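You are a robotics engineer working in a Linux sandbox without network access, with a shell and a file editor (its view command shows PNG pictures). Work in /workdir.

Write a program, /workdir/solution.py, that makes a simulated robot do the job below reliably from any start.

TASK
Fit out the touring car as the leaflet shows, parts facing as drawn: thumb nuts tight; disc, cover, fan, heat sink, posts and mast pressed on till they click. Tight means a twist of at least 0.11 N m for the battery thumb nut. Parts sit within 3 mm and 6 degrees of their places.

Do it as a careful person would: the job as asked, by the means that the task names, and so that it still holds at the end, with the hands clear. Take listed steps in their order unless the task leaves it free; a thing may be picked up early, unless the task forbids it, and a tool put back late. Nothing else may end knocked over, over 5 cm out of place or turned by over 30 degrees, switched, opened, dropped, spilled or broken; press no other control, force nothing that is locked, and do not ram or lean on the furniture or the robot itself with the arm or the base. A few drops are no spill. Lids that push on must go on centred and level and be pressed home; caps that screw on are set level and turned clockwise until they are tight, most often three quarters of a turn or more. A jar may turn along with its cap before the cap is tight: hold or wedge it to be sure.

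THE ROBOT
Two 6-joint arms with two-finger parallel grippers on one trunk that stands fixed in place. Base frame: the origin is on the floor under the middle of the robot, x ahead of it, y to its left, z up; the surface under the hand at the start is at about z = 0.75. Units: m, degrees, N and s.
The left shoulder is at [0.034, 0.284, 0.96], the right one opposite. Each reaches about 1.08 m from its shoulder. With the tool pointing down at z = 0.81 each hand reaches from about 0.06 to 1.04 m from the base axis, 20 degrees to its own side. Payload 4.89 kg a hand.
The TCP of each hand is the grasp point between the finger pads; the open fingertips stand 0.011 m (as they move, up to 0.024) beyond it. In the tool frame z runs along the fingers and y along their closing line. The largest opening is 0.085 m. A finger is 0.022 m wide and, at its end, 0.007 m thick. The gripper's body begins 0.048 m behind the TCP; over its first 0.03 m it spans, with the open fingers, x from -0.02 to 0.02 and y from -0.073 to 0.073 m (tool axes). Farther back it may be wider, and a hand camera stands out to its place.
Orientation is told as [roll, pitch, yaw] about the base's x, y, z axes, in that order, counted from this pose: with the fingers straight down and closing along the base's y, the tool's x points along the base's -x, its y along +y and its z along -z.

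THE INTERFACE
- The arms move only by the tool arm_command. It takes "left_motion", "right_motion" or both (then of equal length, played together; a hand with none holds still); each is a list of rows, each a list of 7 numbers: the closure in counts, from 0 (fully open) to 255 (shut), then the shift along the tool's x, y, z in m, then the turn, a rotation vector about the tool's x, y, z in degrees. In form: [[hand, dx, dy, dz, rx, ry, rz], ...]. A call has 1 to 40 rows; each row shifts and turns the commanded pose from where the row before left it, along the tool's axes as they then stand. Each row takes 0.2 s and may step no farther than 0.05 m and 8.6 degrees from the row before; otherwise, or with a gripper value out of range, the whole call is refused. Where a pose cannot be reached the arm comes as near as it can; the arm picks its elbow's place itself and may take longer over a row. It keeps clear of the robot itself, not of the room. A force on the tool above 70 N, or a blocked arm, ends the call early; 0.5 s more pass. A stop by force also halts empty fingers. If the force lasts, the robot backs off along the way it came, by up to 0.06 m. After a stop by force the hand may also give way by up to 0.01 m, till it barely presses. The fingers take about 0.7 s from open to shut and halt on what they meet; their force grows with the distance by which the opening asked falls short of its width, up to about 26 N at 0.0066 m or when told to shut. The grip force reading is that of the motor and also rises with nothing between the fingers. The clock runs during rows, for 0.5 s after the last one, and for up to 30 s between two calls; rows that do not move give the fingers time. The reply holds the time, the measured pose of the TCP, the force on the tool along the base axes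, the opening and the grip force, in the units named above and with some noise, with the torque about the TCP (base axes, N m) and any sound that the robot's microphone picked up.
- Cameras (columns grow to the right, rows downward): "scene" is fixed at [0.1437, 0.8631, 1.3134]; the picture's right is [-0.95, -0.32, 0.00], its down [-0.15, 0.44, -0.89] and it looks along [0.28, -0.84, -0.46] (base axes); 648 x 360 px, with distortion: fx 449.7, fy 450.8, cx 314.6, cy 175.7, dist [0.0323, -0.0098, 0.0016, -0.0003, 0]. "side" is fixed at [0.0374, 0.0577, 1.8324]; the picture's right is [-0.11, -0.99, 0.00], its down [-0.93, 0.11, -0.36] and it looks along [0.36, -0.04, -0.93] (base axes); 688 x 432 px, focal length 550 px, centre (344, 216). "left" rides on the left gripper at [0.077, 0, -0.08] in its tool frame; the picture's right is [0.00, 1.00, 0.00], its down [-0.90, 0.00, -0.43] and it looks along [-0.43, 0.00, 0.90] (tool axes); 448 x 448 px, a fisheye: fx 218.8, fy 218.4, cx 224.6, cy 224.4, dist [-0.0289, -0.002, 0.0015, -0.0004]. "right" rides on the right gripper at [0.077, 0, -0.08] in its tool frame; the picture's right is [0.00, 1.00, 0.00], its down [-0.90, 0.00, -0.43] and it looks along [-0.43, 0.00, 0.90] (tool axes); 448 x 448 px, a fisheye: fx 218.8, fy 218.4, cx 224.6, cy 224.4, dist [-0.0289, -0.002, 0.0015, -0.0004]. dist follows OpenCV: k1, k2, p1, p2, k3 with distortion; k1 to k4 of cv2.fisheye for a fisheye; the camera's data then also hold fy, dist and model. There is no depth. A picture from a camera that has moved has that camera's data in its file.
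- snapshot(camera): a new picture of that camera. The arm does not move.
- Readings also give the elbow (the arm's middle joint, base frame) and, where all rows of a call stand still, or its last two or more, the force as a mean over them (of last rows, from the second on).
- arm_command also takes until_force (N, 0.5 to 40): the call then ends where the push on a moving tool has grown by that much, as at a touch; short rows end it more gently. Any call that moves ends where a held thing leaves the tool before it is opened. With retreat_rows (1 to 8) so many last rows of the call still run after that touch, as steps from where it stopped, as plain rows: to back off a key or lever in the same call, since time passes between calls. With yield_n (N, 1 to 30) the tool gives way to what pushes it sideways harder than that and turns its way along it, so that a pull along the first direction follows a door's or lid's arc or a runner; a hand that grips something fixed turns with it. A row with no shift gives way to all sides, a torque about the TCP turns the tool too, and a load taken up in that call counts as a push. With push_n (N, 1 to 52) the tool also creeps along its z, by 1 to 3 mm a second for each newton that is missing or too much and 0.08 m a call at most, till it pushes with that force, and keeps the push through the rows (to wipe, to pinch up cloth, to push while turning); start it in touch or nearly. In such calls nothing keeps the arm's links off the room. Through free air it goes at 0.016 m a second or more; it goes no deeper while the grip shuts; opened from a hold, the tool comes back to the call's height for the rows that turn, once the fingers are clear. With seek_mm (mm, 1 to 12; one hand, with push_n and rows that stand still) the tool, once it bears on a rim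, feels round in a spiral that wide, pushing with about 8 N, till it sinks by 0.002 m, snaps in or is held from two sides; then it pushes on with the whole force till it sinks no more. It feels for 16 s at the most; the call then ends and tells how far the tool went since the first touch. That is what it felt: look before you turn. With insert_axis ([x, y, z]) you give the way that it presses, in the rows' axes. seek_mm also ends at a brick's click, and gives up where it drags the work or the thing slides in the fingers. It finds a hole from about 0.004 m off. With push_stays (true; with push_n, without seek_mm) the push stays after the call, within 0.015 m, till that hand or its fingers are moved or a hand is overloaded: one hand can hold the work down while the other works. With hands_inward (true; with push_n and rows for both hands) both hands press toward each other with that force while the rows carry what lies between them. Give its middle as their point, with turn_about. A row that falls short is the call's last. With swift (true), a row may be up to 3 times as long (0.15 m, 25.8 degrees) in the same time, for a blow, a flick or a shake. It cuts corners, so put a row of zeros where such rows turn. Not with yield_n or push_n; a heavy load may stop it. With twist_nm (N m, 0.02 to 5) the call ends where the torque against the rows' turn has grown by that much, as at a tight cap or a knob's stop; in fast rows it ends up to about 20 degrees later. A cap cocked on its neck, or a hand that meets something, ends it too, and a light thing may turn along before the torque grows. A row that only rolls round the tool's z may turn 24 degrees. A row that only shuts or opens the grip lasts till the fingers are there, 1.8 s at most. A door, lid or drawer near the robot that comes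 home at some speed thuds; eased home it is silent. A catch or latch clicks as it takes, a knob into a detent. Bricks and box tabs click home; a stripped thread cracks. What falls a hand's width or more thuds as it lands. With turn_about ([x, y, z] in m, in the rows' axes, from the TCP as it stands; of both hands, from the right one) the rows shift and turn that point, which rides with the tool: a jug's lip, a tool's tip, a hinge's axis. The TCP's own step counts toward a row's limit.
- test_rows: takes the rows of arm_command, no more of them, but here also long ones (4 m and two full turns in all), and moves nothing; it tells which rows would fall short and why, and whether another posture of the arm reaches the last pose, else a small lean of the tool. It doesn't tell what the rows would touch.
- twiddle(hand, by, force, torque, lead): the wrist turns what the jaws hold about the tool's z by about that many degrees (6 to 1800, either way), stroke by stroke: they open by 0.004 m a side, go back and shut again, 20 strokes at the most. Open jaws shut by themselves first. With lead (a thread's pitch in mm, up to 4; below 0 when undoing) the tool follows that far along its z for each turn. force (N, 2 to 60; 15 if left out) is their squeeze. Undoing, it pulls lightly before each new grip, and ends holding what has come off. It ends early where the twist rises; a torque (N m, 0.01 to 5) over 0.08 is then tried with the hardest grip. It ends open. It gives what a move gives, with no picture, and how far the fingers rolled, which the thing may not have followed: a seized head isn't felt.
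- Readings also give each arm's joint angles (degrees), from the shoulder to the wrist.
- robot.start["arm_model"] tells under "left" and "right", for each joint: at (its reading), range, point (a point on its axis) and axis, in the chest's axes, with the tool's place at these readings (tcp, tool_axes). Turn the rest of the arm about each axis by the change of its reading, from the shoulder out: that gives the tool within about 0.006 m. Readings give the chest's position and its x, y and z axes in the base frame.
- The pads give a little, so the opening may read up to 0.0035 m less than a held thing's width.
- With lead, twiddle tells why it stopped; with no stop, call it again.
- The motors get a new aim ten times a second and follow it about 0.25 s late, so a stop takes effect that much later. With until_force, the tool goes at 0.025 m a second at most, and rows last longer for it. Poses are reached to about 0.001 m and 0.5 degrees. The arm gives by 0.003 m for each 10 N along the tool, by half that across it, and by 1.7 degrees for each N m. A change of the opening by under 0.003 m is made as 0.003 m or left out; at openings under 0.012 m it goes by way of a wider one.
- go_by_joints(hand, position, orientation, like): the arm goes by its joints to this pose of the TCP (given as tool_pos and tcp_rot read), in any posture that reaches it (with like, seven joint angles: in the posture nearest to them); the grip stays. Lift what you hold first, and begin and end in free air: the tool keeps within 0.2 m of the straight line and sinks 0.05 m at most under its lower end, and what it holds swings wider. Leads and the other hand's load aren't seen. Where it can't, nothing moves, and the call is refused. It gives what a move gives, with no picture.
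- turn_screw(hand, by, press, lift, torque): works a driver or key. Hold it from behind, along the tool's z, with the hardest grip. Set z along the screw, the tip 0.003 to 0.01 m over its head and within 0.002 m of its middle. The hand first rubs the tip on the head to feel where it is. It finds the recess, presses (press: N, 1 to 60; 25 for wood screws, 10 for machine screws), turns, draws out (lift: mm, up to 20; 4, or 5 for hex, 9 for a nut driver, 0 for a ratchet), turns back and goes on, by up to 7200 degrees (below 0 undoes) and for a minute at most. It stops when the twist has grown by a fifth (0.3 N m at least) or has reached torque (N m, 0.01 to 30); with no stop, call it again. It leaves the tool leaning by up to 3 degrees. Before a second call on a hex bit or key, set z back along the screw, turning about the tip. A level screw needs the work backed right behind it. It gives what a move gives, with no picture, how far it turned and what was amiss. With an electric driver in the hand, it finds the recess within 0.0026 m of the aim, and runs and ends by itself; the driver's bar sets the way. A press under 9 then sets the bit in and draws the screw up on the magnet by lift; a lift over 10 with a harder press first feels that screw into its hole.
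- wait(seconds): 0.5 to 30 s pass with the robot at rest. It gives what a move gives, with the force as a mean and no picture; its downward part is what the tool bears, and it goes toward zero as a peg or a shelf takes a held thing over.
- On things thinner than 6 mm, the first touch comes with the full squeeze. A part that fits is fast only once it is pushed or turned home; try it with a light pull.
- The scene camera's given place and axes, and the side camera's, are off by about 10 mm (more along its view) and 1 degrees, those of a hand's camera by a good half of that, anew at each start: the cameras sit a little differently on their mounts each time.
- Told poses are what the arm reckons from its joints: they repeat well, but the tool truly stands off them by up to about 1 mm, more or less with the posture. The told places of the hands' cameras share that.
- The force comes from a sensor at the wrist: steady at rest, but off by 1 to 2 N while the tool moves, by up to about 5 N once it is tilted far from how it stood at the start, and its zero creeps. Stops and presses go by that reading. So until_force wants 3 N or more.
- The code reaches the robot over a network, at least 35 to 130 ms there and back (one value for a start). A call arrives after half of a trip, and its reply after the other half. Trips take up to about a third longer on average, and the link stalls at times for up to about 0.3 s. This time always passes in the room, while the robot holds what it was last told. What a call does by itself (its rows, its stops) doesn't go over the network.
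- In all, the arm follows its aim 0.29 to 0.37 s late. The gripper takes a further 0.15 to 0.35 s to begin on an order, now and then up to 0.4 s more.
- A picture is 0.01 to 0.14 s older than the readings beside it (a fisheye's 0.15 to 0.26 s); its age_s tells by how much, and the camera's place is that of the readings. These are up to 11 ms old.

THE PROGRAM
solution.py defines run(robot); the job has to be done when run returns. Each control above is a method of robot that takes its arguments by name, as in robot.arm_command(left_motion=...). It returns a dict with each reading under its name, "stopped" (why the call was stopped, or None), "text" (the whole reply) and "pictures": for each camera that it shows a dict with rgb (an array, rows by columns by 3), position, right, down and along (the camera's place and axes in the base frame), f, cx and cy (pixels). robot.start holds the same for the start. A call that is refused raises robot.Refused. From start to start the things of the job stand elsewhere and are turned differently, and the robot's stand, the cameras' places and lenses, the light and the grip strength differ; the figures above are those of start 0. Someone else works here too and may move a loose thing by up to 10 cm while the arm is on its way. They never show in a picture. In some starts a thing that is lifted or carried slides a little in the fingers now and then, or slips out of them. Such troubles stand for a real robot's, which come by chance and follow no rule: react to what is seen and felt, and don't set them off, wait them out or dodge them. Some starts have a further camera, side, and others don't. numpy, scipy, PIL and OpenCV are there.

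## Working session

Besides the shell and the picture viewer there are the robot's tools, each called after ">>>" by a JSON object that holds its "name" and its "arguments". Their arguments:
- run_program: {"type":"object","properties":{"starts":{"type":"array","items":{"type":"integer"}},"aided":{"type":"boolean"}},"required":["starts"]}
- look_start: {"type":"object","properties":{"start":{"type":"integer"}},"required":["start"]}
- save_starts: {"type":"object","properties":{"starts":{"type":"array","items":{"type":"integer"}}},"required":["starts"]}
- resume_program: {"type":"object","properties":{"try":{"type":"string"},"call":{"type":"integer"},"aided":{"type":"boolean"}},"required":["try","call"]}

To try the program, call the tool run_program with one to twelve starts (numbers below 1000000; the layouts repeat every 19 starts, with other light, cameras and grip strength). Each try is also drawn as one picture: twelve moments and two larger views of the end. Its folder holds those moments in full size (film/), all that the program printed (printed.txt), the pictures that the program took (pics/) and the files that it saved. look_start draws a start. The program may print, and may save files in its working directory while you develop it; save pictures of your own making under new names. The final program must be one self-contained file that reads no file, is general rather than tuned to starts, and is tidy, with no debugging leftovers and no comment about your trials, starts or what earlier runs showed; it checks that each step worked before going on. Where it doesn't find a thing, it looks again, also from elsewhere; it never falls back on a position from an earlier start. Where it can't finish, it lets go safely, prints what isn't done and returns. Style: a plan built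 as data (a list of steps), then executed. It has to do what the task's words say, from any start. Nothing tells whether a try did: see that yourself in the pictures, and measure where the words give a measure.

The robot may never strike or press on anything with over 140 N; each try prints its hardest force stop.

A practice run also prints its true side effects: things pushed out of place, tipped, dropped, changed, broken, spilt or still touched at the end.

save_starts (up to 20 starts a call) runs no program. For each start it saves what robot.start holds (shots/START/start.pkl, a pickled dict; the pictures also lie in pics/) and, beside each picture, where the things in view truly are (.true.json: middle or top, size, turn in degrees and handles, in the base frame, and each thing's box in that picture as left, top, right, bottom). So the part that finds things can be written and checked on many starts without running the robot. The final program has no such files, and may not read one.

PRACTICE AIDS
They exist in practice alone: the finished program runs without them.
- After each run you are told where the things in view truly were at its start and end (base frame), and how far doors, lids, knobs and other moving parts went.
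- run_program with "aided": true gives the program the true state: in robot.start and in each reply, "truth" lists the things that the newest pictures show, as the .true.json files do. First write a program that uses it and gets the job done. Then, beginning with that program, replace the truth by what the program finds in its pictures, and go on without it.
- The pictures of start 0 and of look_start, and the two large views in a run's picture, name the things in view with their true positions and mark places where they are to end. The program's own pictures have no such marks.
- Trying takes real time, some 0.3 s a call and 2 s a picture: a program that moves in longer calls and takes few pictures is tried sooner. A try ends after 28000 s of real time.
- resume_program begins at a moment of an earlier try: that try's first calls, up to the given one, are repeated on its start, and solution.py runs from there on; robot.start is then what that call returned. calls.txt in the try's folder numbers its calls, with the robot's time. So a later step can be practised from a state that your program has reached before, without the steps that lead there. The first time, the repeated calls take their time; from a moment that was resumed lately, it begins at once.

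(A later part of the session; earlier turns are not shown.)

```bash
cd /workdir && cat src/30_vision.py src/35_colour.py
```

```text
# ---------------------------------------------------------------------------------------------
# Pictures and edge fitting
# ---------------------------------------------------------------------------------------------

CAMERA_MOUNT = pose_of([[0, -0.9026, -0.4305], [1, 0, 0], [0, -0.4305, 0.9026]], (76.9, 0, -78.8))
FIELD_OF_VIEW = 0.985


def hidden(eye, points, screens):
    """Which points lie behind one of the screens, given as solids with their poses."""
    rays, depths = unit(points - eye), length(points - eye)
    behind = np.zeros(len(points), bool)
    for solid, pose in screens:
        behind |= solid.cast(moved(inverse(pose), eye), rays @ pose[:3, :3])[0] < depths - 1
    return behind


class View:
    """A picture from a hand's fisheye camera, with the pose and opening of that hand."""

    def __init__(self, picture, arm):
        axes = np.stack([picture["right"], picture["down"], picture["along"]], 1)
        rotation = Rotation.from_matrix(axes @ CAMERA_MOUNT[:3, :3].T).as_matrix()
        self.arm, self.told = arm, pose_of(rotation, 1000 * arm.read("tool_pos"))
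        self.opening = round(arm.opening, 1)
        self.rgb = np.ascontiguousarray(picture["rgb"])
        self.focal = np.array([picture["f"], picture["fy"]])
        self.centre = np.array([picture["cx"], picture["cy"]])
        self.bend = np.asarray(picture["dist"], float)

    @property
    def tool(self):
        return self.arm.base @ self.told

    @property
    def camera(self):
        return self.tool @ self.arm.mount

    @property
    def hand(self):
        return hand_solid(self.opening), self.tool

    @property
    def eye(self):
        return self.camera[:3, 3]

    def stretch(self, angle):
        square, k = angle * angle, self.bend.tolist()
        return 1 + square * (k[0] + square * (k[1] + square * (k[2] + square * k[3])))

    def project(self, points):
        x, y, z = np.moveaxis(moved(inverse(self.camera).astype(np.result_type(points, np.float32)), points), -1, 0)
        radius = np.sqrt(x * x + y * y) + 1e-6
        angle = np.minimum(np.arctan2(radius, z), 1.5)
        scale, (fx, fy), (cx, cy) = angle * self.stretch(angle) / radius, self.focal.tolist(), self.centre.tolist()
        return np.stack([cx + fx * x * scale, cy + fy * y * scale], -1)

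    def rays(self, pixels):
        flat = (pixels - self.centre) / self.focal
        angle = radius = length(flat) + 1e-9
        for _ in range(4):
            angle = radius / self.stretch(angle)
        return np.c_[flat * (np.sin(angle) / radius)[:, None], np.cos(angle)] @ self.camera[:3, :3].T

    def slopes(self, points):
        """How far each point's pixel moves for a millimetre along x, y and z: (..., 3, 2)."""
        points = points[..., None, :]
        return (self.project(points + 0.1 * np.eye(3)) - self.project(points - 0.1 * np.eye(3))) / 0.2

    def covers(self, pixels, margin=0.0):
        return length((pixels - self.centre) / self.focal) < FIELD_OF_VIEW - margin

    def sample(self, pixels, image=None):
        flat = pixels.astype(np.float32).reshape(len(pixels), -1, 2)
        image = self.rgb.astype(np.float32) if image is None else image
        values = cv2.remap(image, flat, None, cv2.INTER_LINEAR, borderMode=cv2.BORDER_REPLICATE)
        return values.reshape(pixels.shape[:-1] + image.shape[2:])


class Contour:
    """The edges of a solid that a view should show, and the picture's contrast across them."""

    STEP = 0.5

    def __init__(self, view, solid, pose, screens=(), reach=5.0):
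        eye, rows = moved(inverse(pose), view.eye), solid.edges
        sight = unit(rows[:, :3] - eye)
        first, second = (sight * rows[:, 6:9]).sum(1) < 0, (sight * rows[:, 9:]).sum(1) < 0
        sharp = (rows[:, 6:9] * rows[:, 9:]).sum(1) < 0.8
        drawn = (first != second) | (sharp & first)
        drawn &= view.covers(view.project(moved(pose, rows[:, :3])), 0.03)
        rows, sight = rows[drawn], sight[drawn]

        depth = length(rows[:, :3] - eye)
        across = np.cross(sight, rows[:, 3:6])
        probes = [solid.cast(eye, unit(sight + sign * 0.002 * unit(across))) for sign in (1, -1)]
        (left, left_prism, left_normal), (right, right_prism, right_normal) = probes
        paints = [np.where(np.isfinite(left), solid.paints[left_prism], ""),
                  np.where(np.isfinite(right), solid.paints[right_prism], "")]
        plain = paints[0] == paints[1]
        flush = plain & ((left_normal * right_normal).sum(1) > 0.8)
        keep = (np.abs(np.minimum(left, right) - depth) < 1 + 0.012 * depth) & ~flush
        keep &= length(across) > 0.3
        keep[keep] = ~hidden(view.eye, moved(pose, rows[keep, :3]), screens)

        self.view, self.local, self.plain = view, rows[keep, :3], plain[keep]
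        self.paints = paints[0][keep], paints[1][keep]
        self.points = moved(pose, self.local)
        self.pixels, slopes = view.project(self.points), view.slopes(self.points)
        along = np.einsum("nk,nkj->nj", rows[keep, 3:6] @ pose[:3, :3].T, slopes)
        self.share = np.minimum(length(along) * solid.step / 3, 1) * np.where(self.plain, 0.4, 1)
        self.along = unit(along)
        self.normal = self.along[:, ::-1] * (1, -1)
        self.pull = np.einsum("nkj,nj->nk", slopes, self.normal)
        self.find_steps(reach)

    def find_steps(self, reach):
        """Look along each edge's normal for steps in colour: their offsets and strengths."""
        offsets = np.arange(-reach - 2 * self.STEP, reach + 2.1 * self.STEP, self.STEP)
        if not len(self.pixels):
            self.offsets = self.strengths = np.zeros((0, len(offsets) - 4))
            return
        lines = self.pixels[:, None] + offsets[:, None] * self.normal[:, None]
        colours = self.view.sample(lines[:, None] + np.array([-1.2, 0, 1.2])[:, None, None]
                                   * self.along[:, None, None]).mean(1)
        contrast = length(colours[:, 2:] - colours[:, :-2])
        before, peak, after = contrast[:, :-2], contrast[:, 1:-1], contrast[:, 2:]
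        bend = np.minimum(before + after - 2 * peak, -1e-6)
        self.offsets = offsets[2:-2] + self.STEP * np.clip((before - after) / (2 * bend), -0.5, 0.5)
        relative = peak / (6 + 0.06 * colours[:, 2:-2].mean(2))
        self.strengths = np.where((peak >= before) & (peak > after), relative ** 2 / (1 + relative ** 2), 0)
        self.strengths *= np.sqrt(peak / (peak.max(1, keepdims=True) + 1e-6))

    def match(self, travel, spread_px):
        """The offset of the likeliest step from each edge once that has travelled, and its weight."""
        misses = self.offsets - travel[:, None]
        weights = self.strengths * np.exp(-0.5 * np.square(misses / spread_px))
        rows, best = np.arange(len(misses)), weights.argmax(1)
        return misses[rows, best], weights[rows, best] * self.share

    def support(self):
        """How much of the contour lies on steps in the picture, and how much there is of it."""
        return self.match(np.zeros(len(self.pixels)), 0.8)[1].sum(), self.share.sum()


def solve_steps(contours, jacobians, stiffness, pull, spreads):
    """The change of some unknowns that lays contours on the steps, against a linear prior."""
    change = np.zeros(len(stiffness))
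    for spread_px in spreads:
        matrix, vector = stiffness.copy(), pull - stiffness @ change
        for contour, jacobian in zip(contours, jacobians):
            misses, weights = contour.match(jacobian @ change, spread_px)
            weighted = jacobian.T * weights / (0.4 + 0.3 * spread_px) ** 2
            matrix += weighted @ jacobian
            vector += weighted @ misses
        change = change + np.linalg.solve(matrix + 1e-3 * np.eye(len(change)), vector)
    return change, matrix


def twist_jacobian(contour, frame):
    """Pixels across each edge for a shift (mm) along and a turn (degrees) about a frame's axes."""
    pull, arms = contour.pull @ frame[:3, :3], moved(inverse(frame), contour.points)
    return np.c_[pull, np.radians(np.cross(arms, pull))]


def twisted(pose, twist):
    return pose @ shift(*twist[:3]) @ turn(twist[3:])


def twist_between(a, b):
    relative = inverse(a) @ b
    return np.r_[relative[:3, 3], rotation_vector(relative)]


def refine(solid, pose, views, screens, spreads=(3.0, 1.5, 0.8), doubt=(10,) * 3 + (30,) * 3, axes=None):
    """Fit a pose to the edges in the views; doubt bounds its change along the axes of a frame."""
    axes = placed(pose if axes is None else axes, pose[:3, 3])
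    stiffness, frame, held = np.diag(1 / np.square(doubt)), axes, inverse(axes) @ pose
    for spread_px in spreads:
        contours = [Contour(view, solid, frame @ held, screens(view), 2 * spread_px + 1) for view in views]
        change, _ = solve_steps(contours, [twist_jacobian(c, frame) for c in contours], stiffness,
                                stiffness @ twist_between(frame, axes), spread_px * np.array([1, 0.8, 0.7, 0.7]))
        frame = twisted(frame, change)
    return frame @ held


# ---------------------------------------------------------------------------------------------
# Colours: how much likelier a pixel is to show a paint than whatever lies behind it
# ---------------------------------------------------------------------------------------------

# Each paint's red, green and blue as multiples of the board's in the same camera, how deeply it
# falls into shade, and its gloss.
PAINTS = {
    "amber": (1.18, 0.59, 0.22, 0.43, 0.17), "black": (0.30, 0.29, 0.28, 0.29, 0.16),
    "blue": (0.42, 0.74, 1.30, 0.23, 0.11), "brass": (1.63, 1.18, 0.35, 0.45, 0.18),
    "coral": (1.38, 0.39, 0.31, 0.33, 0.17), "cream": (1.23, 1.11, 0.93, 0.31, 0.32),
    "foam": (0.70, 0.67, 0.69, 0.27, 0.06), "green": (0.38, 0.88, 0.48, 0.22, 0.19),
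    "ivory": (1.23, 1.09, 0.97, 0.27, 0.48), "orange": (1.59, 0.82, 0.31, 0.17, 0.19),
    "purple": (0.60, 0.24, 0.73, 0.42, 0.07), "red": (1.50, 0.27, 0.23, 0.29, 0.09),
    "ruby": (1.29, 0.15, 0.08, 0.54, 0.21), "shade": (0.39, 0.33, 0.30, 0.63, 0.32),
    "steel": (0.96, 0.94, 0.84, 0.28, 0.38), "teal": (0.35, 1.03, 1.04, 0.26, 0.19),
    "white": (1.56, 1.42, 1.32, 0.21, 0.25), "yellow": (1.47, 1.15, 0.17, 0.42, 0.17),
}
GAMMA = 2.2
DAYLIGHT = np.array((1.08, 1.0, 0.95))
RANDOM = np.random.default_rng(0)


def colour_codes(colours):
    levels = np.clip(colours, 0, 255).astype(np.uint16) >> 3
    return levels[..., 0] << 10 | levels[..., 1] << 5 | levels[..., 2]


def density(colours):
    """How often each colour code turns up among some colours, smoothed."""
    counts = np.bincount(colour_codes(colours), minlength=1 << 15).astype(np.float32)
    return gaussian_filter(counts.reshape(32, 32, 32), 0.6, mode="nearest").ravel() / max(len(colours), 1)


class Backdrop:
    """What a view would show of the bench and some things: a coarse map of depth and of surface."""

    CELL = 4
    SURFACES = OTHER, WOOD, MAT, BOARD, CAR, FIXTURE, LEAFLET = range(7)

    def __init__(self, view, things):
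        rows, columns = (np.arange((self.CELL - 1) / 2, size, self.CELL) for size in view.rgb.shape[:2])
        pixels = np.stack(np.meshgrid(columns, rows), -1).reshape(-1, 2)
        rays = view.rays(pixels)
        on_board, on_table = (view.eye + rays * ((z - view.eye[2]) / np.minimum(rays[:, 2:], -1e-3))
                              for z in (0, TABLE_TOP))
        surfaces = np.select([within(on_board, BOARD), within(on_table, MAT), within(on_table, TABLE)],
                             [self.BOARD, self.MAT, self.WOOD], self.OTHER)
        depths = np.where(view.covers(pixels, 0.02), np.inf, 0)
        own = {CAR: self.CAR, FIXTURES: self.FIXTURE, LEAFLET: self.LEAFLET}
        for solid, pose in things + [view.hand]:
            eye, local = moved(inverse(pose), view.eye), rays @ pose[:3, :3]
            distance = solid.cast(eye, local)[0]
            surfaces[distance < depths] = own.get(solid, self.OTHER)
            depths = np.where(np.isfinite(distance) & (solid is BIN), 0, np.minimum(depths, distance))
        self.surfaces = surfaces.reshape(len(rows), -1).astype(np.uint8)
        self.depths = depths.reshape(len(rows), -1).astype(np.float32)

    def full_size(self, cells):
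        return np.repeat(np.repeat(cells, self.CELL, 0), self.CELL, 1)


class Palette:
    """How the paints and the bench's surfaces look in one camera, learnt from its own views."""

    def __init__(self, views, things):
        backdrops = [Backdrop(view, things) for view in views]
        colours = np.array([view.rgb[2::Backdrop.CELL, 2::Backdrop.CELL] for view in views])
        surfaces = np.array([np.where(backdrop.depths > 0, backdrop.surfaces, -1) for backdrop in backdrops])
        self.board = np.median(colours[surfaces == Backdrop.BOARD], 0)
        self.surfaces = []
        for surface in Backdrop.SURFACES:
            seen = colours[surfaces == surface]
            shaded = seen * RANDOM.uniform(0.5, 1.1, (len(seen), 1))
            self.surfaces.append(0.8 * density(seen) + 0.2 * density(shaded) + 1e-5)
        self.paints = np.array([self.painted(*paint) for paint in PAINTS.values()])

    def painted(self, red, green, blue, shading, gloss, count=20000):
        light = 1.25 * np.exp(-RANDOM.gamma(2, shading, (count, 1)))
        shine = DAYLIGHT * RANDOM.gamma(2, gloss, (count, 1))
        tinted = light * (np.power((red, green, blue), GAMMA) + shine ** GAMMA) ** (1 / GAMMA) * RANDOM.lognormal(0, 0.03, (count, 3))
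        return density(self.board * tinted + RANDOM.normal(0, 4, (count, 3)))


def ridge_maps(rgb, count=8):
    """For edges that run in each of some directions, how near each pixel is to one: from 0 to 255."""
    image = cv2.GaussianBlur(rgb.astype(np.float32), (0, 0), 0.9)
    across, down = cv2.Sobel(image, -1, 1, 0, ksize=1), cv2.Sobel(image, -1, 0, 1, ksize=1)
    xx, xy, yy = (cv2.transform(a * b, np.ones((1, 3))) for a, b in ((across, across), (across, down), (down, down)))
    contrast = np.sqrt(xx + yy)
    sharp = np.maximum(contrast - 0.7 * cv2.blur(contrast, (7, 7)), 0) / (3 + 0.03 * image.mean(2))
    strength, heading = sharp ** 2 / (1 + sharp ** 2), np.arctan2(2 * xy, xx - yy) / 2
    maps = [strength * np.square(np.square(np.square(np.sin(heading - angle)))) for angle in
            np.float32(np.arange(count) * np.pi / count)]
    return np.uint8([np.minimum(cv2.GaussianBlur(m, (0, 0), 1.2) * 380, 255) for m in maps])


class Evidence:
    """One view, weighed pixel by pixel against the bench as it would look without the part sought."""

    def __init__(self, view, things):
        self.view, self.palette, self.codes = view, view.arm.palette, colour_codes(view.rgb)
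        backdrop, nearby = Backdrop(view, things), np.ones((3, 3), np.uint8)
        self.depths = backdrop.full_size(cv2.erode(backdrop.depths, nearby))
        self.usual = np.max([backdrop.full_size(cv2.dilate(np.uint8(backdrop.surfaces == surface), nearby))
                             * table[self.codes] for surface, table in enumerate(self.palette.surfaces)], 0)
        self.ridges = ridge_maps(view.rgb)

    def set_aside(self, solid, pose):
        """Leave out the pixels that a known part accounts for."""
        pixels = self.view.project(moved(pose, solid.cloud)).round().astype(np.int32)
        mask = cv2.fillConvexPoly(np.zeros(self.depths.shape, np.uint8), cv2.convexHull(pixels), 1)
        self.depths[cv2.dilate(mask, np.ones((3, 3), np.uint8)) > 0] = 0

    def lookup(self, points):
        """The points' pixels and their indices, whether the points can be seen, and their distances."""
        (height, width), pixels = self.codes.shape, self.view.project(points) + 0.5
        index = np.int32(pixels[..., 1].clip(0, height - 1)) * width + np.int32(pixels[..., 0].clip(0, width - 1))
        eye = self.view.eye.astype(points.dtype)
        rays = points - eye
        distances, low = length(rays), points[..., 2] < -1
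        seen = distances < self.depths.take(index) + 3
        seen[low] &= ~within(eye - rays[low] * (eye[2] / rays[low][:, 2:]), BOARD)
        return pixels, index, seen, distances

    def weigh(self, points, paints):
        """The log odds that points have these paints, whether they can be seen, and their distances."""
        _, index, seen, distances = self.lookup(points)
        odds = self.palette.paints[paints, self.codes.take(index)] / self.usual.take(index)
        return np.log(np.minimum(0.12 + odds, 20)), seen, distances

    def trace(self, points, runs):
        """How well short runs of edge show in the view, and their lengths there."""
        pixels, index, seen, _ = self.lookup(points)
        runs = self.view.project(points + runs) + 0.5 - pixels
        count = len(self.ridges)
        headings = np.int32(np.arctan2(runs[:, 1], runs[:, 0]) * (count / np.pi) + count + 0.5) % count
        return self.ridges.take(headings * self.codes.size + index) / 255, length(runs) * seen
```

```bash
cd /workdir && cat src/45_search.py src/55_calibration.py; cat dev/x_base.py dev/x_close.py dev/fake.py build.py
```

```text
# ---------------------------------------------------------------------------------------------
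# Finding parts
# ---------------------------------------------------------------------------------------------

SIGHT_LINES = Rotation.random(150, random_state=0).apply(Z)
FACES_UP = [SAME, turn(X, 180), turn(X, 90), turn(X, -90), turn(Y, 90), turn(Y, -90)]
# The share of its edges that a find needs, a view's say against a mark, and the seeds for each part.
SEARCH_ROUNDS = (0.57, 2, 1), (0.55, 2, 2), (0.5, 1, 2), (0.44, 0.4, 3), (0.42, 0.2, 4), (0.36, 1, 4)


class Skin:
    """Points on a kind's faces and edges, and the directions from which each is in sight."""

    def __init__(self, kind, count):
        solid = kind.solid
        self.step = step = round(np.sqrt(solid.skin(solid.step)[0][:, 6].sum() / count), 1)
        rows, paints = solid.skin(step)
        self.points, self.normals, self.areas = np.float32(rows[:, :3]), np.float32(rows[:, 3:6]), rows[:, 6]
        self.paints = np.array([list(PAINTS).index(paint) for paint in paints])
        self.open = self.in_sight(solid, self.points) | (SIGHT_LINES @ self.normals.T < 0.05)

        rows = np.float32([[*(a + share * (b - a)), *((b - a) / len(shares)), *first, *second]
                           for prism in solid.prisms for a, b, first, second in prism.edges() if length(b - a) > 0.6
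                           for shares in [spread(length(b - a) / (1.3 * step))] for share in shares])
        rows = rows[solid.outermost(rows[:, :3], -0.3)]
        self.rims, self.runs, self.faces = rows[:, :3], rows[:, 3:6], (rows[:, 6:9], rows[:, 9:])
        self.sharp = (self.faces[0] * self.faces[1]).sum(1) < 0.8
        self.rims_open = self.in_sight(solid, self.rims + 0.7 * unit(sum(self.faces)))

    @staticmethod
    def in_sight(solid, points):
        return np.array([~hidden(500 * line, points, [(solid, SAME)]) for line in SIGHT_LINES])

    def likeness(self, poses, evidence):
        """For each pose, the summed log odds of the pixels that the part would cover, and their number."""
        rotations, places = np.float32(poses[:, :3, :3]), np.float32(poses[:, None, :3, 3])
        points = self.points @ rotations.transpose(0, 2, 1) + places
        total = count = 0
        for witness in evidence:
            odds, seen, distances = witness.weigh(points, self.paints)
            eyes = ((np.float32(witness.view.eye) - places) @ rotations)[:, 0]
            facing = np.maximum(eyes @ self.normals.T - (self.points * self.normals).sum(1), 0)
            pixels = facing * (seen & self.open[(eyes @ SIGHT_LINES.T).argmax(1)]) / distances ** 3
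            weights = self.areas * witness.view.focal.prod()
            total, count = total + (pixels * odds) @ weights, count + pixels @ weights
        return total, count

    def score(self, poses, evidence, doubt):
        """How well each pose agrees with the colours and edges in the views; doubt is what an edge costs."""
        rotations, places = np.float32(poses[:, :3, :3]), np.float32(poses[:, None, :3, 3])
        points, runs = (rows @ rotations.transpose(0, 2, 1) for rows in (self.rims, self.runs))
        points += places
        total = self.likeness(poses, evidence)[0] / 25
        for witness in evidence:
            eyes = ((np.float32(witness.view.eye) - places) @ rotations)[:, 0]
            first, second = (eyes @ normals.T > (self.rims * normals).sum(1) for normals in self.faces)
            drawn = ((first != second) | (self.sharp & first)) & self.rims_open[(eyes @ SIGHT_LINES.T).argmax(1)]
            shown, lengths = witness.trace(points[drawn], runs[drawn])
            total += np.bincount(np.nonzero(drawn)[0], (shown - doubt) * lengths, len(poses))
        return total


skin_of = lru_cache(maxsize=None)(Skin)


def gaps_below(kind, poses):
    """How far a part stands above the board or the table in each pose."""
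    skin = skin_of(kind, 250)
    points = np.vstack([skin.points, kind.solid.corners]) @ poses[:, :3, :3].transpose(0, 2, 1) + poses[:, None, :3, 3]
    return (points[..., 2] - ground(points)).min(1)


def alike(kind, a, b):
    """The angle between two poses of a part, leaving out the turns that make no difference."""
    return min(angle_between(a @ like, b) for like in kind.turns)


@lru_cache(maxsize=None)
def resting_turns(kind):
    """The distinct ways in which a part can lie with one of its axes upright."""
    turns = []
    for heading, face_up in product(range(0, 360, 20), FACES_UP):
        pose = turn(Z, heading) @ face_up
        steady = kind is MAST or np.ptp(moved(pose, kind.solid.corners)[:, 2]) < 62
        if steady and all(alike(kind, pose, other) > 12 for other in turns):
            turns.append(pose)
    return np.array(turns)


def climb(kind, poses, evidence, steps, doubt, tries=10):
    """Improve each pose by random steps that shrink; tell the poses, the best first."""
    skin, count = skin_of(kind, 250), len(poses)
    levers = np.array([length(np.cross(skin.points, axis)).max() for axis in (X, Y, Z)])
    for step in steps:
        trials = np.repeat(poses, tries, 0)
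        twists = RANDOM.normal(0, step, (len(trials), 6)) * (RANDOM.random((len(trials), 6)) < 0.5)
        twists[::tries] = 0
        trials[:, :3, 3] += (trials[:, :3, :3] @ twists[:, :3, None])[..., 0]
        trials[:, :3, :3] = trials[:, :3, :3] @ Rotation.from_rotvec(twists[:, 3:] / levers).as_matrix()
        gaps = gaps_below(kind, trials)
        trials[:, 2, 3] -= np.where(np.arange(len(trials)) % tries > tries / 3, gaps, np.minimum(gaps, 0))
        scores = skin.score(trials, evidence, doubt).reshape(count, tries)
        poses = trials[np.arange(count) * tries + scores.argmax(1)]
    return poses[np.argsort(-scores.max(1))]


def witnesses(evidence, place, count):
    """The views that show a place best."""
    def merit(witness):
        *_, seen, distances = witness.lookup(place + 12 * np.array([0 * X, X, -X, Y, -Y]))
        return seen.mean() / distances[0] ** 2

    return [witness for witness in sorted(evidence, key=merit, reverse=True)[:count] if merit(witness) > 0]


def likely_poses(kind, place, evidence, count):
    """Some poses near a place that fit the views, the best first."""
    turns, step = resting_turns(kind), 2.5 + 0.1 * kind.solid.radius
    poses = np.repeat(turns, 700 // len(turns), 0)
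    poses[:, :3, 3] = place + RANDOM.normal(0, 2 + 0.2 * kind.solid.radius, (len(poses), 3))
    poses[:, 2, 3] -= gaps_below(kind, poses)
    scores = skin_of(kind, 250).score(poses, evidence, 0.1).reshape(len(turns), -1)
    poses = poses.reshape(len(turns), -1, 4, 4)[np.arange(len(turns)), scores.argmax(1)]
    poses = climb(kind, poses[np.argsort(-scores.max(1))[:4 * count]], evidence, np.geomspace(step, step / 2, 6), 0.1)
    return climb(kind, poses[:count], evidence, np.geomspace(step * 0.7, 0.4, 22), 0.25)


def distinct(kind, poses):
    kept = []
    for pose in poses:
        if all(alike(kind, pose, other) > 12 or length((pose - other)[:3, 3]) > 3 for other in kept):
            kept.append(pose)
    return kept


@dataclass
class Fit:
    """A pose with what speaks for it: the log odds of its pixels and the edges found, and their counts."""
    pose: np.ndarray
    odds: float
    pixels: float
    found: float
    edges: float

    @property
    def score(self):
        return self.odds / 25 + 2.5 * self.found - 1.15 * self.edges

    @property
    def support(self):
        return self.found / (self.edges + 10) * (self.odds > 0)


def polish(kind, pose, evidence, things, spreads=(2.0, 1.2, 0.8), **bounds):
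    """Lay a pose on the edges in the views, and judge it."""
    def screens(view):
        return things + [view.hand, (BOARD_TOP, SAME)]

    views = [witness.view for witness in evidence]
    pose = refine(kind.solid, pose, views, screens, spreads, **bounds)
    (odds,), (pixels,) = skin_of(kind, 1200).likeness(pose[None], evidence)
    found, edges = np.sum([Contour(view, kind.solid, pose, screens(view), 2).support() for view in views], 0)
    return Fit(pose, odds, pixels, found, edges)


def locate(kind, place, evidence, things):
    """The best fit of a part near a place, after comparing it with the same shape turned over and about."""
    poses = distinct(kind, likely_poses(kind, place, evidence, 8))[:3]
    turned = distinct(kind, [poses[0] @ spin @ face_up for face_up in FACES_UP for spin in FOUR_WAYS])[1:]
    poses += list(climb(kind, np.array(turned), evidence, np.geomspace(2, 0.4, 8), 0.3)[:3])
    return max((polish(kind, pose, evidence, things) for pose in distinct(kind, poses)), key=lambda fit: fit.score)


def overlaps(kind, pose, things):
    """Whether a part in this pose would stand partly inside something else."""
    points = moved(pose, skin_of(kind, 250).points)
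    return any((solid.clearance(moved(inverse(other), points)) < -2).mean() > 0.06 for solid, other in things)


def mark_maps(evidence, paints, dissent, step=3.0):
    """A plan of the table and how strongly the views show each paint there; dissent caps one view's say against."""
    plan = plan_grid(np.arange(*TABLE[0], step), np.arange(-380, TABLE[1][1] + 20, step), 0)
    indices, maps = np.array([list(PAINTS).index(paint) for paint in paints]), []
    for height in (6, 18, 45):
        plan[..., 2] = ground(plan) + height
        votes, counts = np.zeros((len(paints), *plan.shape[:2]), np.float32), np.ones(plan.shape[:2], np.float32)
        for witness in evidence:
            near = length(plan - witness.view.eye) < 400
            odds, seen, _ = witness.weigh(np.float32(plan[near]), indices[:, None])
            votes[:, near] += seen * np.maximum(odds, -dissent)
            counts[near] += seen
        maps.append(np.maximum(votes / counts, 0))
    plan[..., 2] = ground(plan) + 10
    return plan, dict(zip(paints, np.max(maps, 0)))


def peaks(votes, size):
    """The cells of the strongest patches of about a size (in cells) on a map."""
    smooth = cv2.GaussianBlur(votes, (0, 0), size / 4)
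    cells = np.argwhere((smooth == cv2.dilate(smooth, np.ones((2 * int(size / 2) + 1,) * 2))) & (smooth > 0.02))
    return sorted(map(tuple, cells), key=lambda cell: -smooth[cell])[:20]


def find_parts(scene, evidence):
    """Give the missing parts the poses that explain the most of the views, the plainest finds first."""
    queue, tried = [], []

    def consider(kind, place):
        tried.append((kind, place))
        near = witnesses(evidence, place, 5)
        if near:
            pose = likely_poses(kind, place, near, 5)[0]
            queue.append((polish(kind, pose, near, scene.things(), (1.5, 0.8)), kind, near))

    for least, dissent, seeds in SEARCH_ROUNDS:
        missing = [part for part in scene.parts if part.pose is None]
        kinds = [part.kind for part in missing]
        if not kinds:
            break
        plan, maps = mark_maps(evidence, sorted({paint for kind in kinds for paint in kind.marks}), dissent)
        for kind in dict.fromkeys(kinds):
            for paint in kind.marks[:seeds]:
                places = [plan[cell] for cell in peaks(maps[paint], kind.solid.radius / 3)]
                places = [place for place in places if all(k is not kind or length(place - p) > 9 for k, p in tried)]
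                for place in places[:kinds.count(kind) * seeds]:
                    consider(kind, place)
        doubtful = []
        while queue:
            entry = fit, kind, near = queue.pop(int(np.argmax([entry[0].score for entry in queue])))
            part = next((part for part in missing if part.kind is kind and part.pose is None), None)
            left = skin_of(kind, 1200).likeness(fit.pose[None], near)[1][0] / (fit.pixels + 1)
            if part is None or left < 0.5 or overlaps(kind, fit.pose, scene.things()):
                continue
            if fit.support < least:
                doubtful.append(entry)
                continue
            part.pose = fit.pose
            part.info = fit
            for witness in evidence:
                witness.set_aside(kind.solid, fit.pose)
        queue += doubtful
# ---------------------------------------------------------------------------------------------
# Finding the bench, and how each camera sits on its hand
# ---------------------------------------------------------------------------------------------

BOARD_HEIGHT = 766.0


def plan_grid(xs, ys, z):
    return np.stack(np.meshgrid(xs, ys, [z], indexing="ij"), -1)[:, :, 0]


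def rough_bench(views, step=6.0):
    """The bench's pose in the base frame: where a blue board on a wooden table fits the views best."""
    grid = plan_grid(np.arange(-500, 1700, step), np.arange(-1100, 1100, step), BOARD_HEIGHT)
    blueness = np.zeros(grid.shape[:2], np.float32)
    for view in views:
        pixels = view.project(grid)
        colours = view.sample(pixels)
        brightness = colours.mean(-1)
        tint = (colours[..., 2] - colours[..., 0]) / (3 * brightness + 60)
        seen = view.covers(pixels, 0.02) & (brightness > 0.5 * np.percentile(view.rgb, 75))
        blueness += seen * np.clip((tint + 0.05) / 0.08, -1, 1)
    reach, fits = np.arange(-600, 600, step), []
    for heading in np.arange(0, 360, 1.5):
        local = moved(turn(Z, -heading), plan_grid(reach, reach, 0))
        wood = within(local, ((-520, 420), (-230, TABLE[1][1]))) & ~within(local, MAT)
        board = within(local, BOARD) & ~within(local, ((-160, 200), (-110, 95)))
        pattern = (1.0 * board - (wood & ~within(local, BOARD))).astype(np.float32)
        _, score, _, (j, i) = cv2.minMaxLoc(cv2.matchTemplate(blueness, pattern, cv2.TM_CCORR))
        fits.append((score, heading, i, j))
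    _, heading, i, j = max(fits)
    return placed(turn(Z, heading), grid[i, j] + (600, 600, 0))


def calibrate(arm, views, solids, spreads):
    """Fit an arm's view of the bench and its camera's mount; tell what share of the edges agree."""
    stiffness = np.diag(1 / np.square([5, 5, 5, 0.8, 0.8, 0.8, 40, 40, 3, 0.02, 0.02, 5]))
    for spread_px in spreads:
        contours, jacobians, reach = [], [], 2 * spread_px + 1
        for view, solid in product(views, solids):
            contour = Contour(view, solid, SAME, [view.hand, (WHEELS, SAME)], reach)
            contours.append(contour)
            jacobians.append(np.c_[-twist_jacobian(contour, view.camera), twist_jacobian(contour, SAME)])
        for view in views[:6] if spread_px < 2 else []:
            contour = Contour(view, finger_pads(view.opening), view.tool, (), reach)
            contours.append(contour)
            jacobians.append(np.pad(-twist_jacobian(contour, view.camera), ((0, 0), (0, 6))))
        bench = inverse(arm.base)
        level = placed(turn(Z, signed_angle(X, bench[:3, 0], Z)), (*bench[:2, 3], BOARD_HEIGHT))
        pull = stiffness @ np.r_[twist_between(arm.mount, CAMERA_MOUNT), twist_between(bench, level)]
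        change, _ = solve_steps(contours, jacobians, stiffness, pull, spread_px * np.array([1, 0.8, 0.7, 0.7]))
        arm.mount, arm.base = twisted(arm.mount, change[:6]), inverse(twisted(bench, change[6:]))
    found, total = np.sum([contour.support() for contour in contours], 0)
    return found / total


def find_leaflet(views):
    """The pose of the leaflet on its stand behind the board: a white sheet on a darker table."""
    def border(inset):
        corners = np.array([(-211, 200), (-211, 0), (211, 0), (211, 200)]) + inset * np.array(
            [(1, 0), (1, 1), (-1, 1), (-1, 0)])
        flat = np.vstack([np.linspace(a, b, 14) for a, b in zip(corners, corners[1:])])
        return moved(LEAFLET.prisms[0].frame, np.c_[flat, 0 * flat[:, 0]])

    headings = np.array([turn(Z, heading) for heading in range(-36, 37, 3)])
    places = plan_grid(range(-240, 240, 12), range(-330, -110, 10), TABLE_TOP + 3).reshape(-1, 3)
    scores = np.zeros((len(headings), len(places)))
    for view in views:
        paleness = view.rgb.min(2).astype(np.float32)
        paleness = cv2.blur(np.minimum(paleness / np.percentile(paleness, 95), 1), (5, 5))
        for heading, row in zip(headings, scores):
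            inner, outer = (view.project(places[:, None] + moved(heading, border(inset))) for inset in (12, -12))
            row += ((view.sample(inner, paleness) - view.sample(outer, paleness)) * view.covers(outer, 0.03)).sum(1)
    best_heading, best_place = np.unravel_index(scores.argmax(), scores.shape)
    return refine(LEAFLET, placed(headings[best_heading], places[best_place]), views,
                  lambda view: [view.hand, (CAR, SAME)], (5, 3, 1.5), (20, 20, 0.3, 0.1, 0.1, 5))


import pickle, time, traceback
np.set_printoptions(suppress=True,linewidth=170,precision=2)
def show_pose(T): return f'{T[:3,3]} rot {Rotation.from_matrix(T[:3,:3]).as_euler("xyz",degrees=True)}'
def dump_views(views,name='views.pkl',**more):
    out=[{**{k:x for k,x in v.__dict__.items() if k in('told','opening','rgb','focal','centre','bend','tag')},'side':v.arm.side} for v in views]
    pickle.dump(dict(views=out,arms={v.arm.side:(v.arm.base,v.arm.mount) for v in views},**more),open(name,'wb'))
NAMES={'car servo':SERVO,'car receiver':RECEIVER,'car speed controller':CONTROLLER,'car motor':MOTOR,'race battery':BATTERY,'battery strap':STRAP,'foam bumper':FOAM,'bumper plate':PLATE,'lap transponder':TRANSPONDER,'servo disc':DISC,'receiver cover':COVER,'cooling fan':FAN,'motor heat sink':HEAT_SINK,'battery thumb nut':NUT,'body shell post':POST}
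def stored(robot):
    import glob
    for f in glob.glob('/workdir/runs/008_start*/views.pkl'):
        s=f.split('start')[1].split('/')[0]
        if pickle.load(open(f'/workdir/shots/{s}/start.pkl','rb'))['left_tool_pos']==robot.start['left_tool_pos']: return s,pickle.load(open(f,'rb'))
def run(robot):
    s,D=stored(robot); F=pickle.load(open(f'/workdir/tmp/found{s}.pkl','rb'))
    c=Cell(robot,Scene([],F['leaflet']))
    for a in c.arms: a.base,a.mount=D['arms'][a.side]
    if s=='3': c.arms[1].base=c.arms[0].base
    base=c.arms[0].base; truth=D['truth']; del D
    for t in truth:
        if t['name'] in NAMES and NAMES[t['name']] is not POST:
            c.scene.parts.append(Part(NAMES[t['name']],base@shift(*(1000*np.array(t['centre'])))@turn(Z,t['yaw']+180)@turn(X,t['tilt'])))
    c.scene.parts+=[Part(POST,p) for i,p in F['parts'] if KINDS[i] is POST and p is not None]+[Part(MAST,shift(-355,108,42.5))]
    V=[]
    for p in sorted(c.scene.parts,key=lambda p:-p.place[0]):
        arm=c.arms[int(p.place[0]<-100)]
        if s=='3' and arm.side=='right': continue
        try: W=c.look(arm,p.place,p.kind.solid.radius,95+0.6*p.kind.solid.radius,3,(15,45),p)
        except Trouble as e: print(p.kind.name,e); continue
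        for v in W: v.tag=(KINDS.index(p.kind),p.place)
        if len(W)<3: print(p.kind.name,len(W))
        V+=W
    print(len(V),arm.reading['t'],time.process_time())
    dump_views(V,leaflet=c.scene.leaflet,truth=truth)
"""Kinematic stand-in for the robot: checks planning without the simulator."""
from tools import *
class FakeRobot:
    class Refused(Exception): pass
    def __init__(s,i):
        s.start=pickle.load(open(f'/workdir/shots/{i}/start.pkl','rb')); s.r=dict(s.start); s.t=0; s.calls=0
        s.T={h:Arm(s,h).tool for h in('left','right')}
    def arm_command(s,left_motion=None,right_motion=None,**k):
        h='left' if left_motion else 'right'; rows=left_motion or right_motion; assert len(rows)<=40
        for r in rows:
            assert length(np.array(r[1:4]))<=.05 and length(np.array(r[4:]))<=8.6,r
            s.T[h]=twisted(s.T[h],np.r_[1000*np.array(r[1:4]),r[4:]])
        s.t+=.2*len(rows)+.7; s.calls+=1; s.r=dict(s.r); T=s.T[h]@inverse(HAND_DOWN)
        s.r[h+'_tool_pos']=T[:3,3]/1000; s.r[h+'_tcp_rot']=Rotation.from_matrix(T[:3,:3]).as_euler('xyz',degrees=True)
        s.r[h+'_width']=np.interp(rows[-1][0],[0,100,170,215,255],[85.1,52.3,28.2,13.2,0])/1000; s.r['stopped']=None; s.r['t']=s.t
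        return s.r
    def snapshot(s,camera):
        p=dict(s.start['pictures'][camera]); C=s.T[camera]@CAMERA_MOUNT; p['right'],p['down'],p['along']=C[:3,:3].T
        return dict(pictures={camera:p})
import glob,sys
src=''.join(open(f).read() for f in sorted(glob.glob('/workdir/src/*.py'))).rstrip()+'\n'
open('/workdir/dev/lib.py','w').write(src)
if len(sys.argv)>1:
    extra='' if sys.argv[1]=='final' else '\n\n'+''.join(open(f).read() for f in sys.argv[1:])
    open('/workdir/solution.py','w').write(src+extra)
```

```bash
cd /workdir && cat dev/tools.py; ls start0/pics; ls runs | head -80
```

```text
import sys,os; sys.path.insert(0,'/workdir/dev')
os.environ['OPENBLAS_NUM_THREADS']='1'
from lib import *
import pickle, time
np.set_printoptions(suppress=True,linewidth=170,precision=2)
class FakeArm:
    def __init__(s,side,base=SAME,mount=CAMERA_MOUNT): s.side,s.base,s.mount=side,base,mount
    def read(s,n): return np.array(s.reading[f'{s.side}_{n}'],float)
    @property
    def opening(s): return 1000*float(s.read('width'))
def load(run,cal=None,base=SAME):
    L=pickle.load(open(f'/workdir/runs/{run}/log.pkl','rb')); out=[]
    C=pickle.load(open(f'/workdir/runs/{cal}/calib.pkl','rb')) if cal else dict(left=np.zeros(6),right=np.zeros(6))
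    A={h:FakeArm(h,base,CAMERA_MOUNT@shift(*(1000*C[h][:3]))@turn(np.degrees(C[h][3:]))) for h in ('left','right')}
    for l in L:
        h=list(l['pictures'])[0]; A[h].reading=l
        v=View(l['pictures'][h],A[h]); v.side=h
        v.tag=l['tag']; out.append(v)
    return out
T0=shift(543.2,25,766)@turn(Z,89.94)
def nearest(V,c,k):
    c=np.array(c,float); s=[]
    for v in V:
        uv=v.project(c); ok=length(uv-224)<190 and (uv[1]<250 or (uv[1]<320 and abs(uv[0]-224)<40 and v.opening>80))
        s.append(length(c-v.eye) if ok else 9e9)
    return [V[i] for i in np.argsort(s)[:k] if s[i]<9e9]
def gam(i,g=0.75): return (255*(i/255.)**g).astype(np.uint8)
def overlay(v,items,c,size,n=300,screens=(),dots=True):
    c=np.array(c,float); uv=v.project(c); half=max(8,int(size/2/length(c-v.eye)*219)); k=n/(2*half)
    o=np.round(uv)-half
    M=np.array([[k,0,-k*o[0]],[0,k,-k*o[1]]]); im=gam(cv2.warpAffine(v.rgb[:,:,::-1].copy(),M,(n,n),flags=cv2.INTER_CUBIC))
    for solid,pose in items:
        ct=Contour(v,solid,pose,screens)
        m,w=ct.match(np.zeros(len(ct.pixels)),0.8)
        for p,ww,sh in zip(ct.pixels,w,ct.share):
            q=(p-o)*k
            if dots: cv2.circle(im,(int(q[0]*8),int(q[1]*8)),7,(0,255,0) if ww>0.35*sh else (0,0,255),-1,cv2.LINE_AA,3)
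    return im
def sheet(rows,f):
    w=max(len(r) for r in rows)
    cv2.imwrite(f,np.vstack([np.hstack(list(r)+[r[0]*0]*(w-len(r))) for r in rows]))
def fit_params(make,params,insts,free=None,spreads=(3,2,1.2,0.8,0.8),sd=3.0,doubt=(10,10,10,30,30,30),per_view=0.0,screens=lambda v:(),step=1.0):
    """insts: list of [pose, views]; fits poses and shared dims"""
    names=list(free if free is not None else params); p0=dict(params); P=dict(params)
    for sp in spreads:
        S=Solid(make(**P),step); D=[]
        base=np.vstack([np.array([[*a,*b] for a,b,_,_ in pr.edges()]) for pr in S.prisms])
        for nme in names:
            S2=make(**{**P,nme:P[nme]+0.01}); D.append((np.vstack([np.array([[*a,*b] for a,b,_,_ in pr.edges()]) for pr in S2])-base)/0.01)
        D=np.array(D).reshape(len(names),len(base),6); nv=sum(len(vs) for _,vs in insts) if per_view else 0
        n=len(names)+6*len(insts)+2*nv; cs=[];Js=[];iv=0
        ab=base[:,3:]-base[:,:3]; ll=(ab*ab).sum(1)+1e-9
        for i,(pose,vs) in enumerate(insts):
            for v in vs:
                c=Contour(v,S,pose,screens(v),2*sp+1); J=np.zeros((len(c.pixels),n))
                J[:,len(names)+6*i:len(names)+6*i+6]=twist_jacobian(c,pose)
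                if len(c.pixels):
                    t=np.clip((c.local@ab.T-(base[:,:3]*ab).sum(1))/ll,0,1)
                    d2=(c.local**2).sum(1)[:,None]-2*(c.local@base[:,:3].T+t*(c.local@ab.T))+(base[:,:3]**2).sum(1)+2*t*(base[:,:3]*ab).sum(1)+t*t*ll
                    e=d2.argmin(1); tt=t[np.arange(len(e)),e][:,None]
                    dP=D[:,e,:3]*(1-tt)+D[:,e,3:]*tt
                    J[:,:len(names)]=(dP*(c.pull@pose[:3,:3])).sum(2).T
                    if per_view: J[:,n-2*nv+2*iv:n-2*nv+2*iv+2]=c.normal
                iv+=1; cs.append(c);Js.append(J)
        st=np.diag(1/np.square(np.r_[[sd]*len(names),list(doubt)*len(insts),[per_view]*2*nv]))
        pull=np.zeros(n); pull[:len(names)]=[(p0[k]-P[k])/sd**2 for k in names]
        ch,M=solve_steps(cs,Js,st,pull,sp*np.array([1,.8,.7,.7]))
        for j,k in enumerate(names): P[k]+=ch[j]
        for i,I in enumerate(insts): I[0]=twisted(I[0],ch[len(names)+6*i:len(names)+6*i+6])
    s=np.sqrt(np.diag(np.linalg.inv(M)))
    print(' '.join(f'{k}={P[k]:.2f}'+('?' if s[j]>0.25 else '') for j,k in enumerate(names)))
    return P,Solid(make(**P),step)
def show_pose(T): return f'{T[:3,3]} rot {Rotation.from_matrix(T[:3,:3]).as_euler("xyz",degrees=True)}'
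def load_views(run,name='views.pkl'):
    D=pickle.load(open(f'/workdir/runs/{run}/{name}','rb')); A={h:FakeArm(h,*x) for h,x in D['arms'].items()}; V=[]
    for d in D['views']:
        v=View.__new__(View); v.__dict__.update(d); v.arm=A[d['side']]; V.append(v)
    D['A']=A
    return V,D
NAMES={'car servo':SERVO,'car receiver':RECEIVER,'car speed controller':CONTROLLER,'car motor':MOTOR,'race battery':BATTERY,'battery strap':STRAP,'foam bumper':FOAM,'bumper plate':PLATE,'lap transponder':TRANSPONDER,'servo disc':DISC,'receiver cover':COVER,'cooling fan':FAN,'motor heat sink':HEAT_SINK,'battery thumb nut':NUT,'body shell post':POST}
RUNS=[0,1,2,5,7,9,12,14,16,17,18,3]
def truths(T,base): return [(NAMES[t['name']],base@shift(*(1000*np.array(t['centre'])))@turn(Z,t['yaw']),t['tilt']) for t in T if t['name'] in NAMES]
000_left.json
000_left.png
000_right.json
000_right.png
000_scene.json
000_scene.png
000_side.json
000_side.png
002_start5
003_start0
004_start0
005_start0
006_start0
006_start11
007_start0
008_start0
008_start1
008_start12
008_start14
008_start16
008_start17
008_start18
008_start2
008_start3
008_start5
008_start7
008_start9
010_start1
010_start12
010_start14
010_start16
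010_start17
010_start18
010_start3
010_start5
010_start7
010_start9
```

View /workdir/start0/pics/000_side.png

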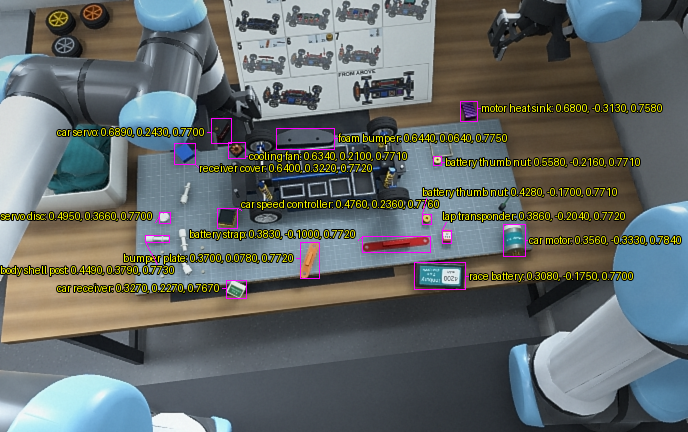

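```bash
cd /workdir && ls tmp | head -100; ls *.png 2>/dev/null; cat tmp/loc.py
```

```text
a.png
a.txt
b.png
b.txt
bench.pkl
car.pkl
col.pkl
col.py
find.py
fit1.py
fit2.py
fit3.py
fit4.py
fit5.py
fit6.py
fitpaint.py
found0.pkl
found1.pkl
found12.pkl
found14.pkl
found16.pkl
found17.pkl
found18.pkl
found2.pkl
found3.pkl
found5.pkl
found7.pkl
found9.pkl
hm.py
leaf.py
loc.py
loc1.pkl
loc12.pkl
loc14.pkl
loc16.pkl
loc17.pkl
loc18.pkl
loc3.pkl
loc5.pkl
loc7.pkl
loc9.pkl
mos.py
o.png
over.py
paints.txt
pal1.pkl
pal12.pkl
pal14.pkl
pal16.pkl
pal17.pkl
pal18.pkl
pal3.pkl
pal5.pkl
pal7.pkl
pal9.pkl
plane.py
room.py
s0_left.png
s0_right.png
s0_scene.png
s0_side.png
samples.pkl
samples.py
showc.py
showf.py
sides0.png
sides1.png
sides2.png
t.py
from tools import *
def palettes(r,A):
    f=f'tmp/pal{r}.pkl'
    if not os.path.exists(f):
        V,D=load_views(f'008_start{r}'); sc=Scene([],D['leaflet'])
        pickle.dump({h:Palette([v for v in V if v.arm is a],sc.things()) for h,a in D['A'].items()},open(f,'wb'))
    for h,p in pickle.load(open(f,'rb')).items():
        p.paints=np.array([p.painted(*x) for x in PAINTS.values()])
        if h in A: A[h].palette=p
def centre(k,P): return moved(P,(k.solid.corners.min(0)+k.solid.corners.max(0))/2)
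def errs(k,pose,T):
    c=[(length(centre(k,pose)-P[:3,3]),P,tl) for kk,P,tl in T if kk is k]
    tilt=np.degrees(np.arccos(np.clip(pose[2,2],-1,1)))
    if k is MAST: return length(pose[:3,3]-(-355,108,42.5)),tilt
    d,P,tl=min(c,key=lambda x:x[0])
    if k is POST and d>15: return 0,0
    a=alike(k,pose,P@turn(Z,180)) if tl<1 else abs(tilt-tl)
    if k is MOTOR: a=abs(wrapped(signed_angle(pose[:3,1],-P[:3,1],Z),0)) if tl<90 else 0; a=min(a,180-a)
    if k in(NUT,FOAM) and tl>=1: a=min(a,abs(180-tilt-tl))
    if k in(NUT,DISC,POST) and tl<1: a=min(tilt,180-tilt) if k is NUT else tilt
    return d,a
def cases(r,only=None):
    V,D=load_views(f'010_start{r}'); palettes(r,D['A']); sc=Scene([],D['leaflet'])
    for i in range(0,len(V),3):
        W=V[i:i+3]; k=KINDS[W[0].tag[0]]
        if only and k not in only: continue
        if r==5 and k is HEAT_SINK: continue
        yield i,k,W,truths(D['truth'],W[0].arm.base),sc.things()
if __name__=='__main__':
  only=[globals()[a] for a in sys.argv[1:] if not a.isdigit()]
  for r in [int(a) for a in sys.argv[1:] if a.isdigit()]:
    out=[];res={}; t=time.time()
    for i,k,W,T,things in cases(r,only):
        E=[Evidence(v,things) for v in W]
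        f=locate(k,W[0].tag[1]+RANDOM.normal(0,2,3),E,things); F=[]; d,a=errs(k,f.pose,T)
        rival=[g.score for g in F if alike(k,g.pose,f.pose)>20]
        res[i]=(f.pose,d,a)
        if d>1.8 or a>3.5 or f.support<.45: out.append(f'{k.name[:4]} {f.odds/f.pixels:.1f}/{f.found/f.edges:.2f}'+(f' m{f.score-rival[0]:.0f}' if rival and f.score-rival[0]<15 else '')+(f' !!d{d:.1f} a{a:.0f}' if d>1.8 or a>3.5 else ''))
    print(r,f'{time.time()-t:.0f}s',', '.join(out),flush=True)
    if not only: pickle.dump(res,open(f'tmp/loc{r}.pkl','wb'))
```

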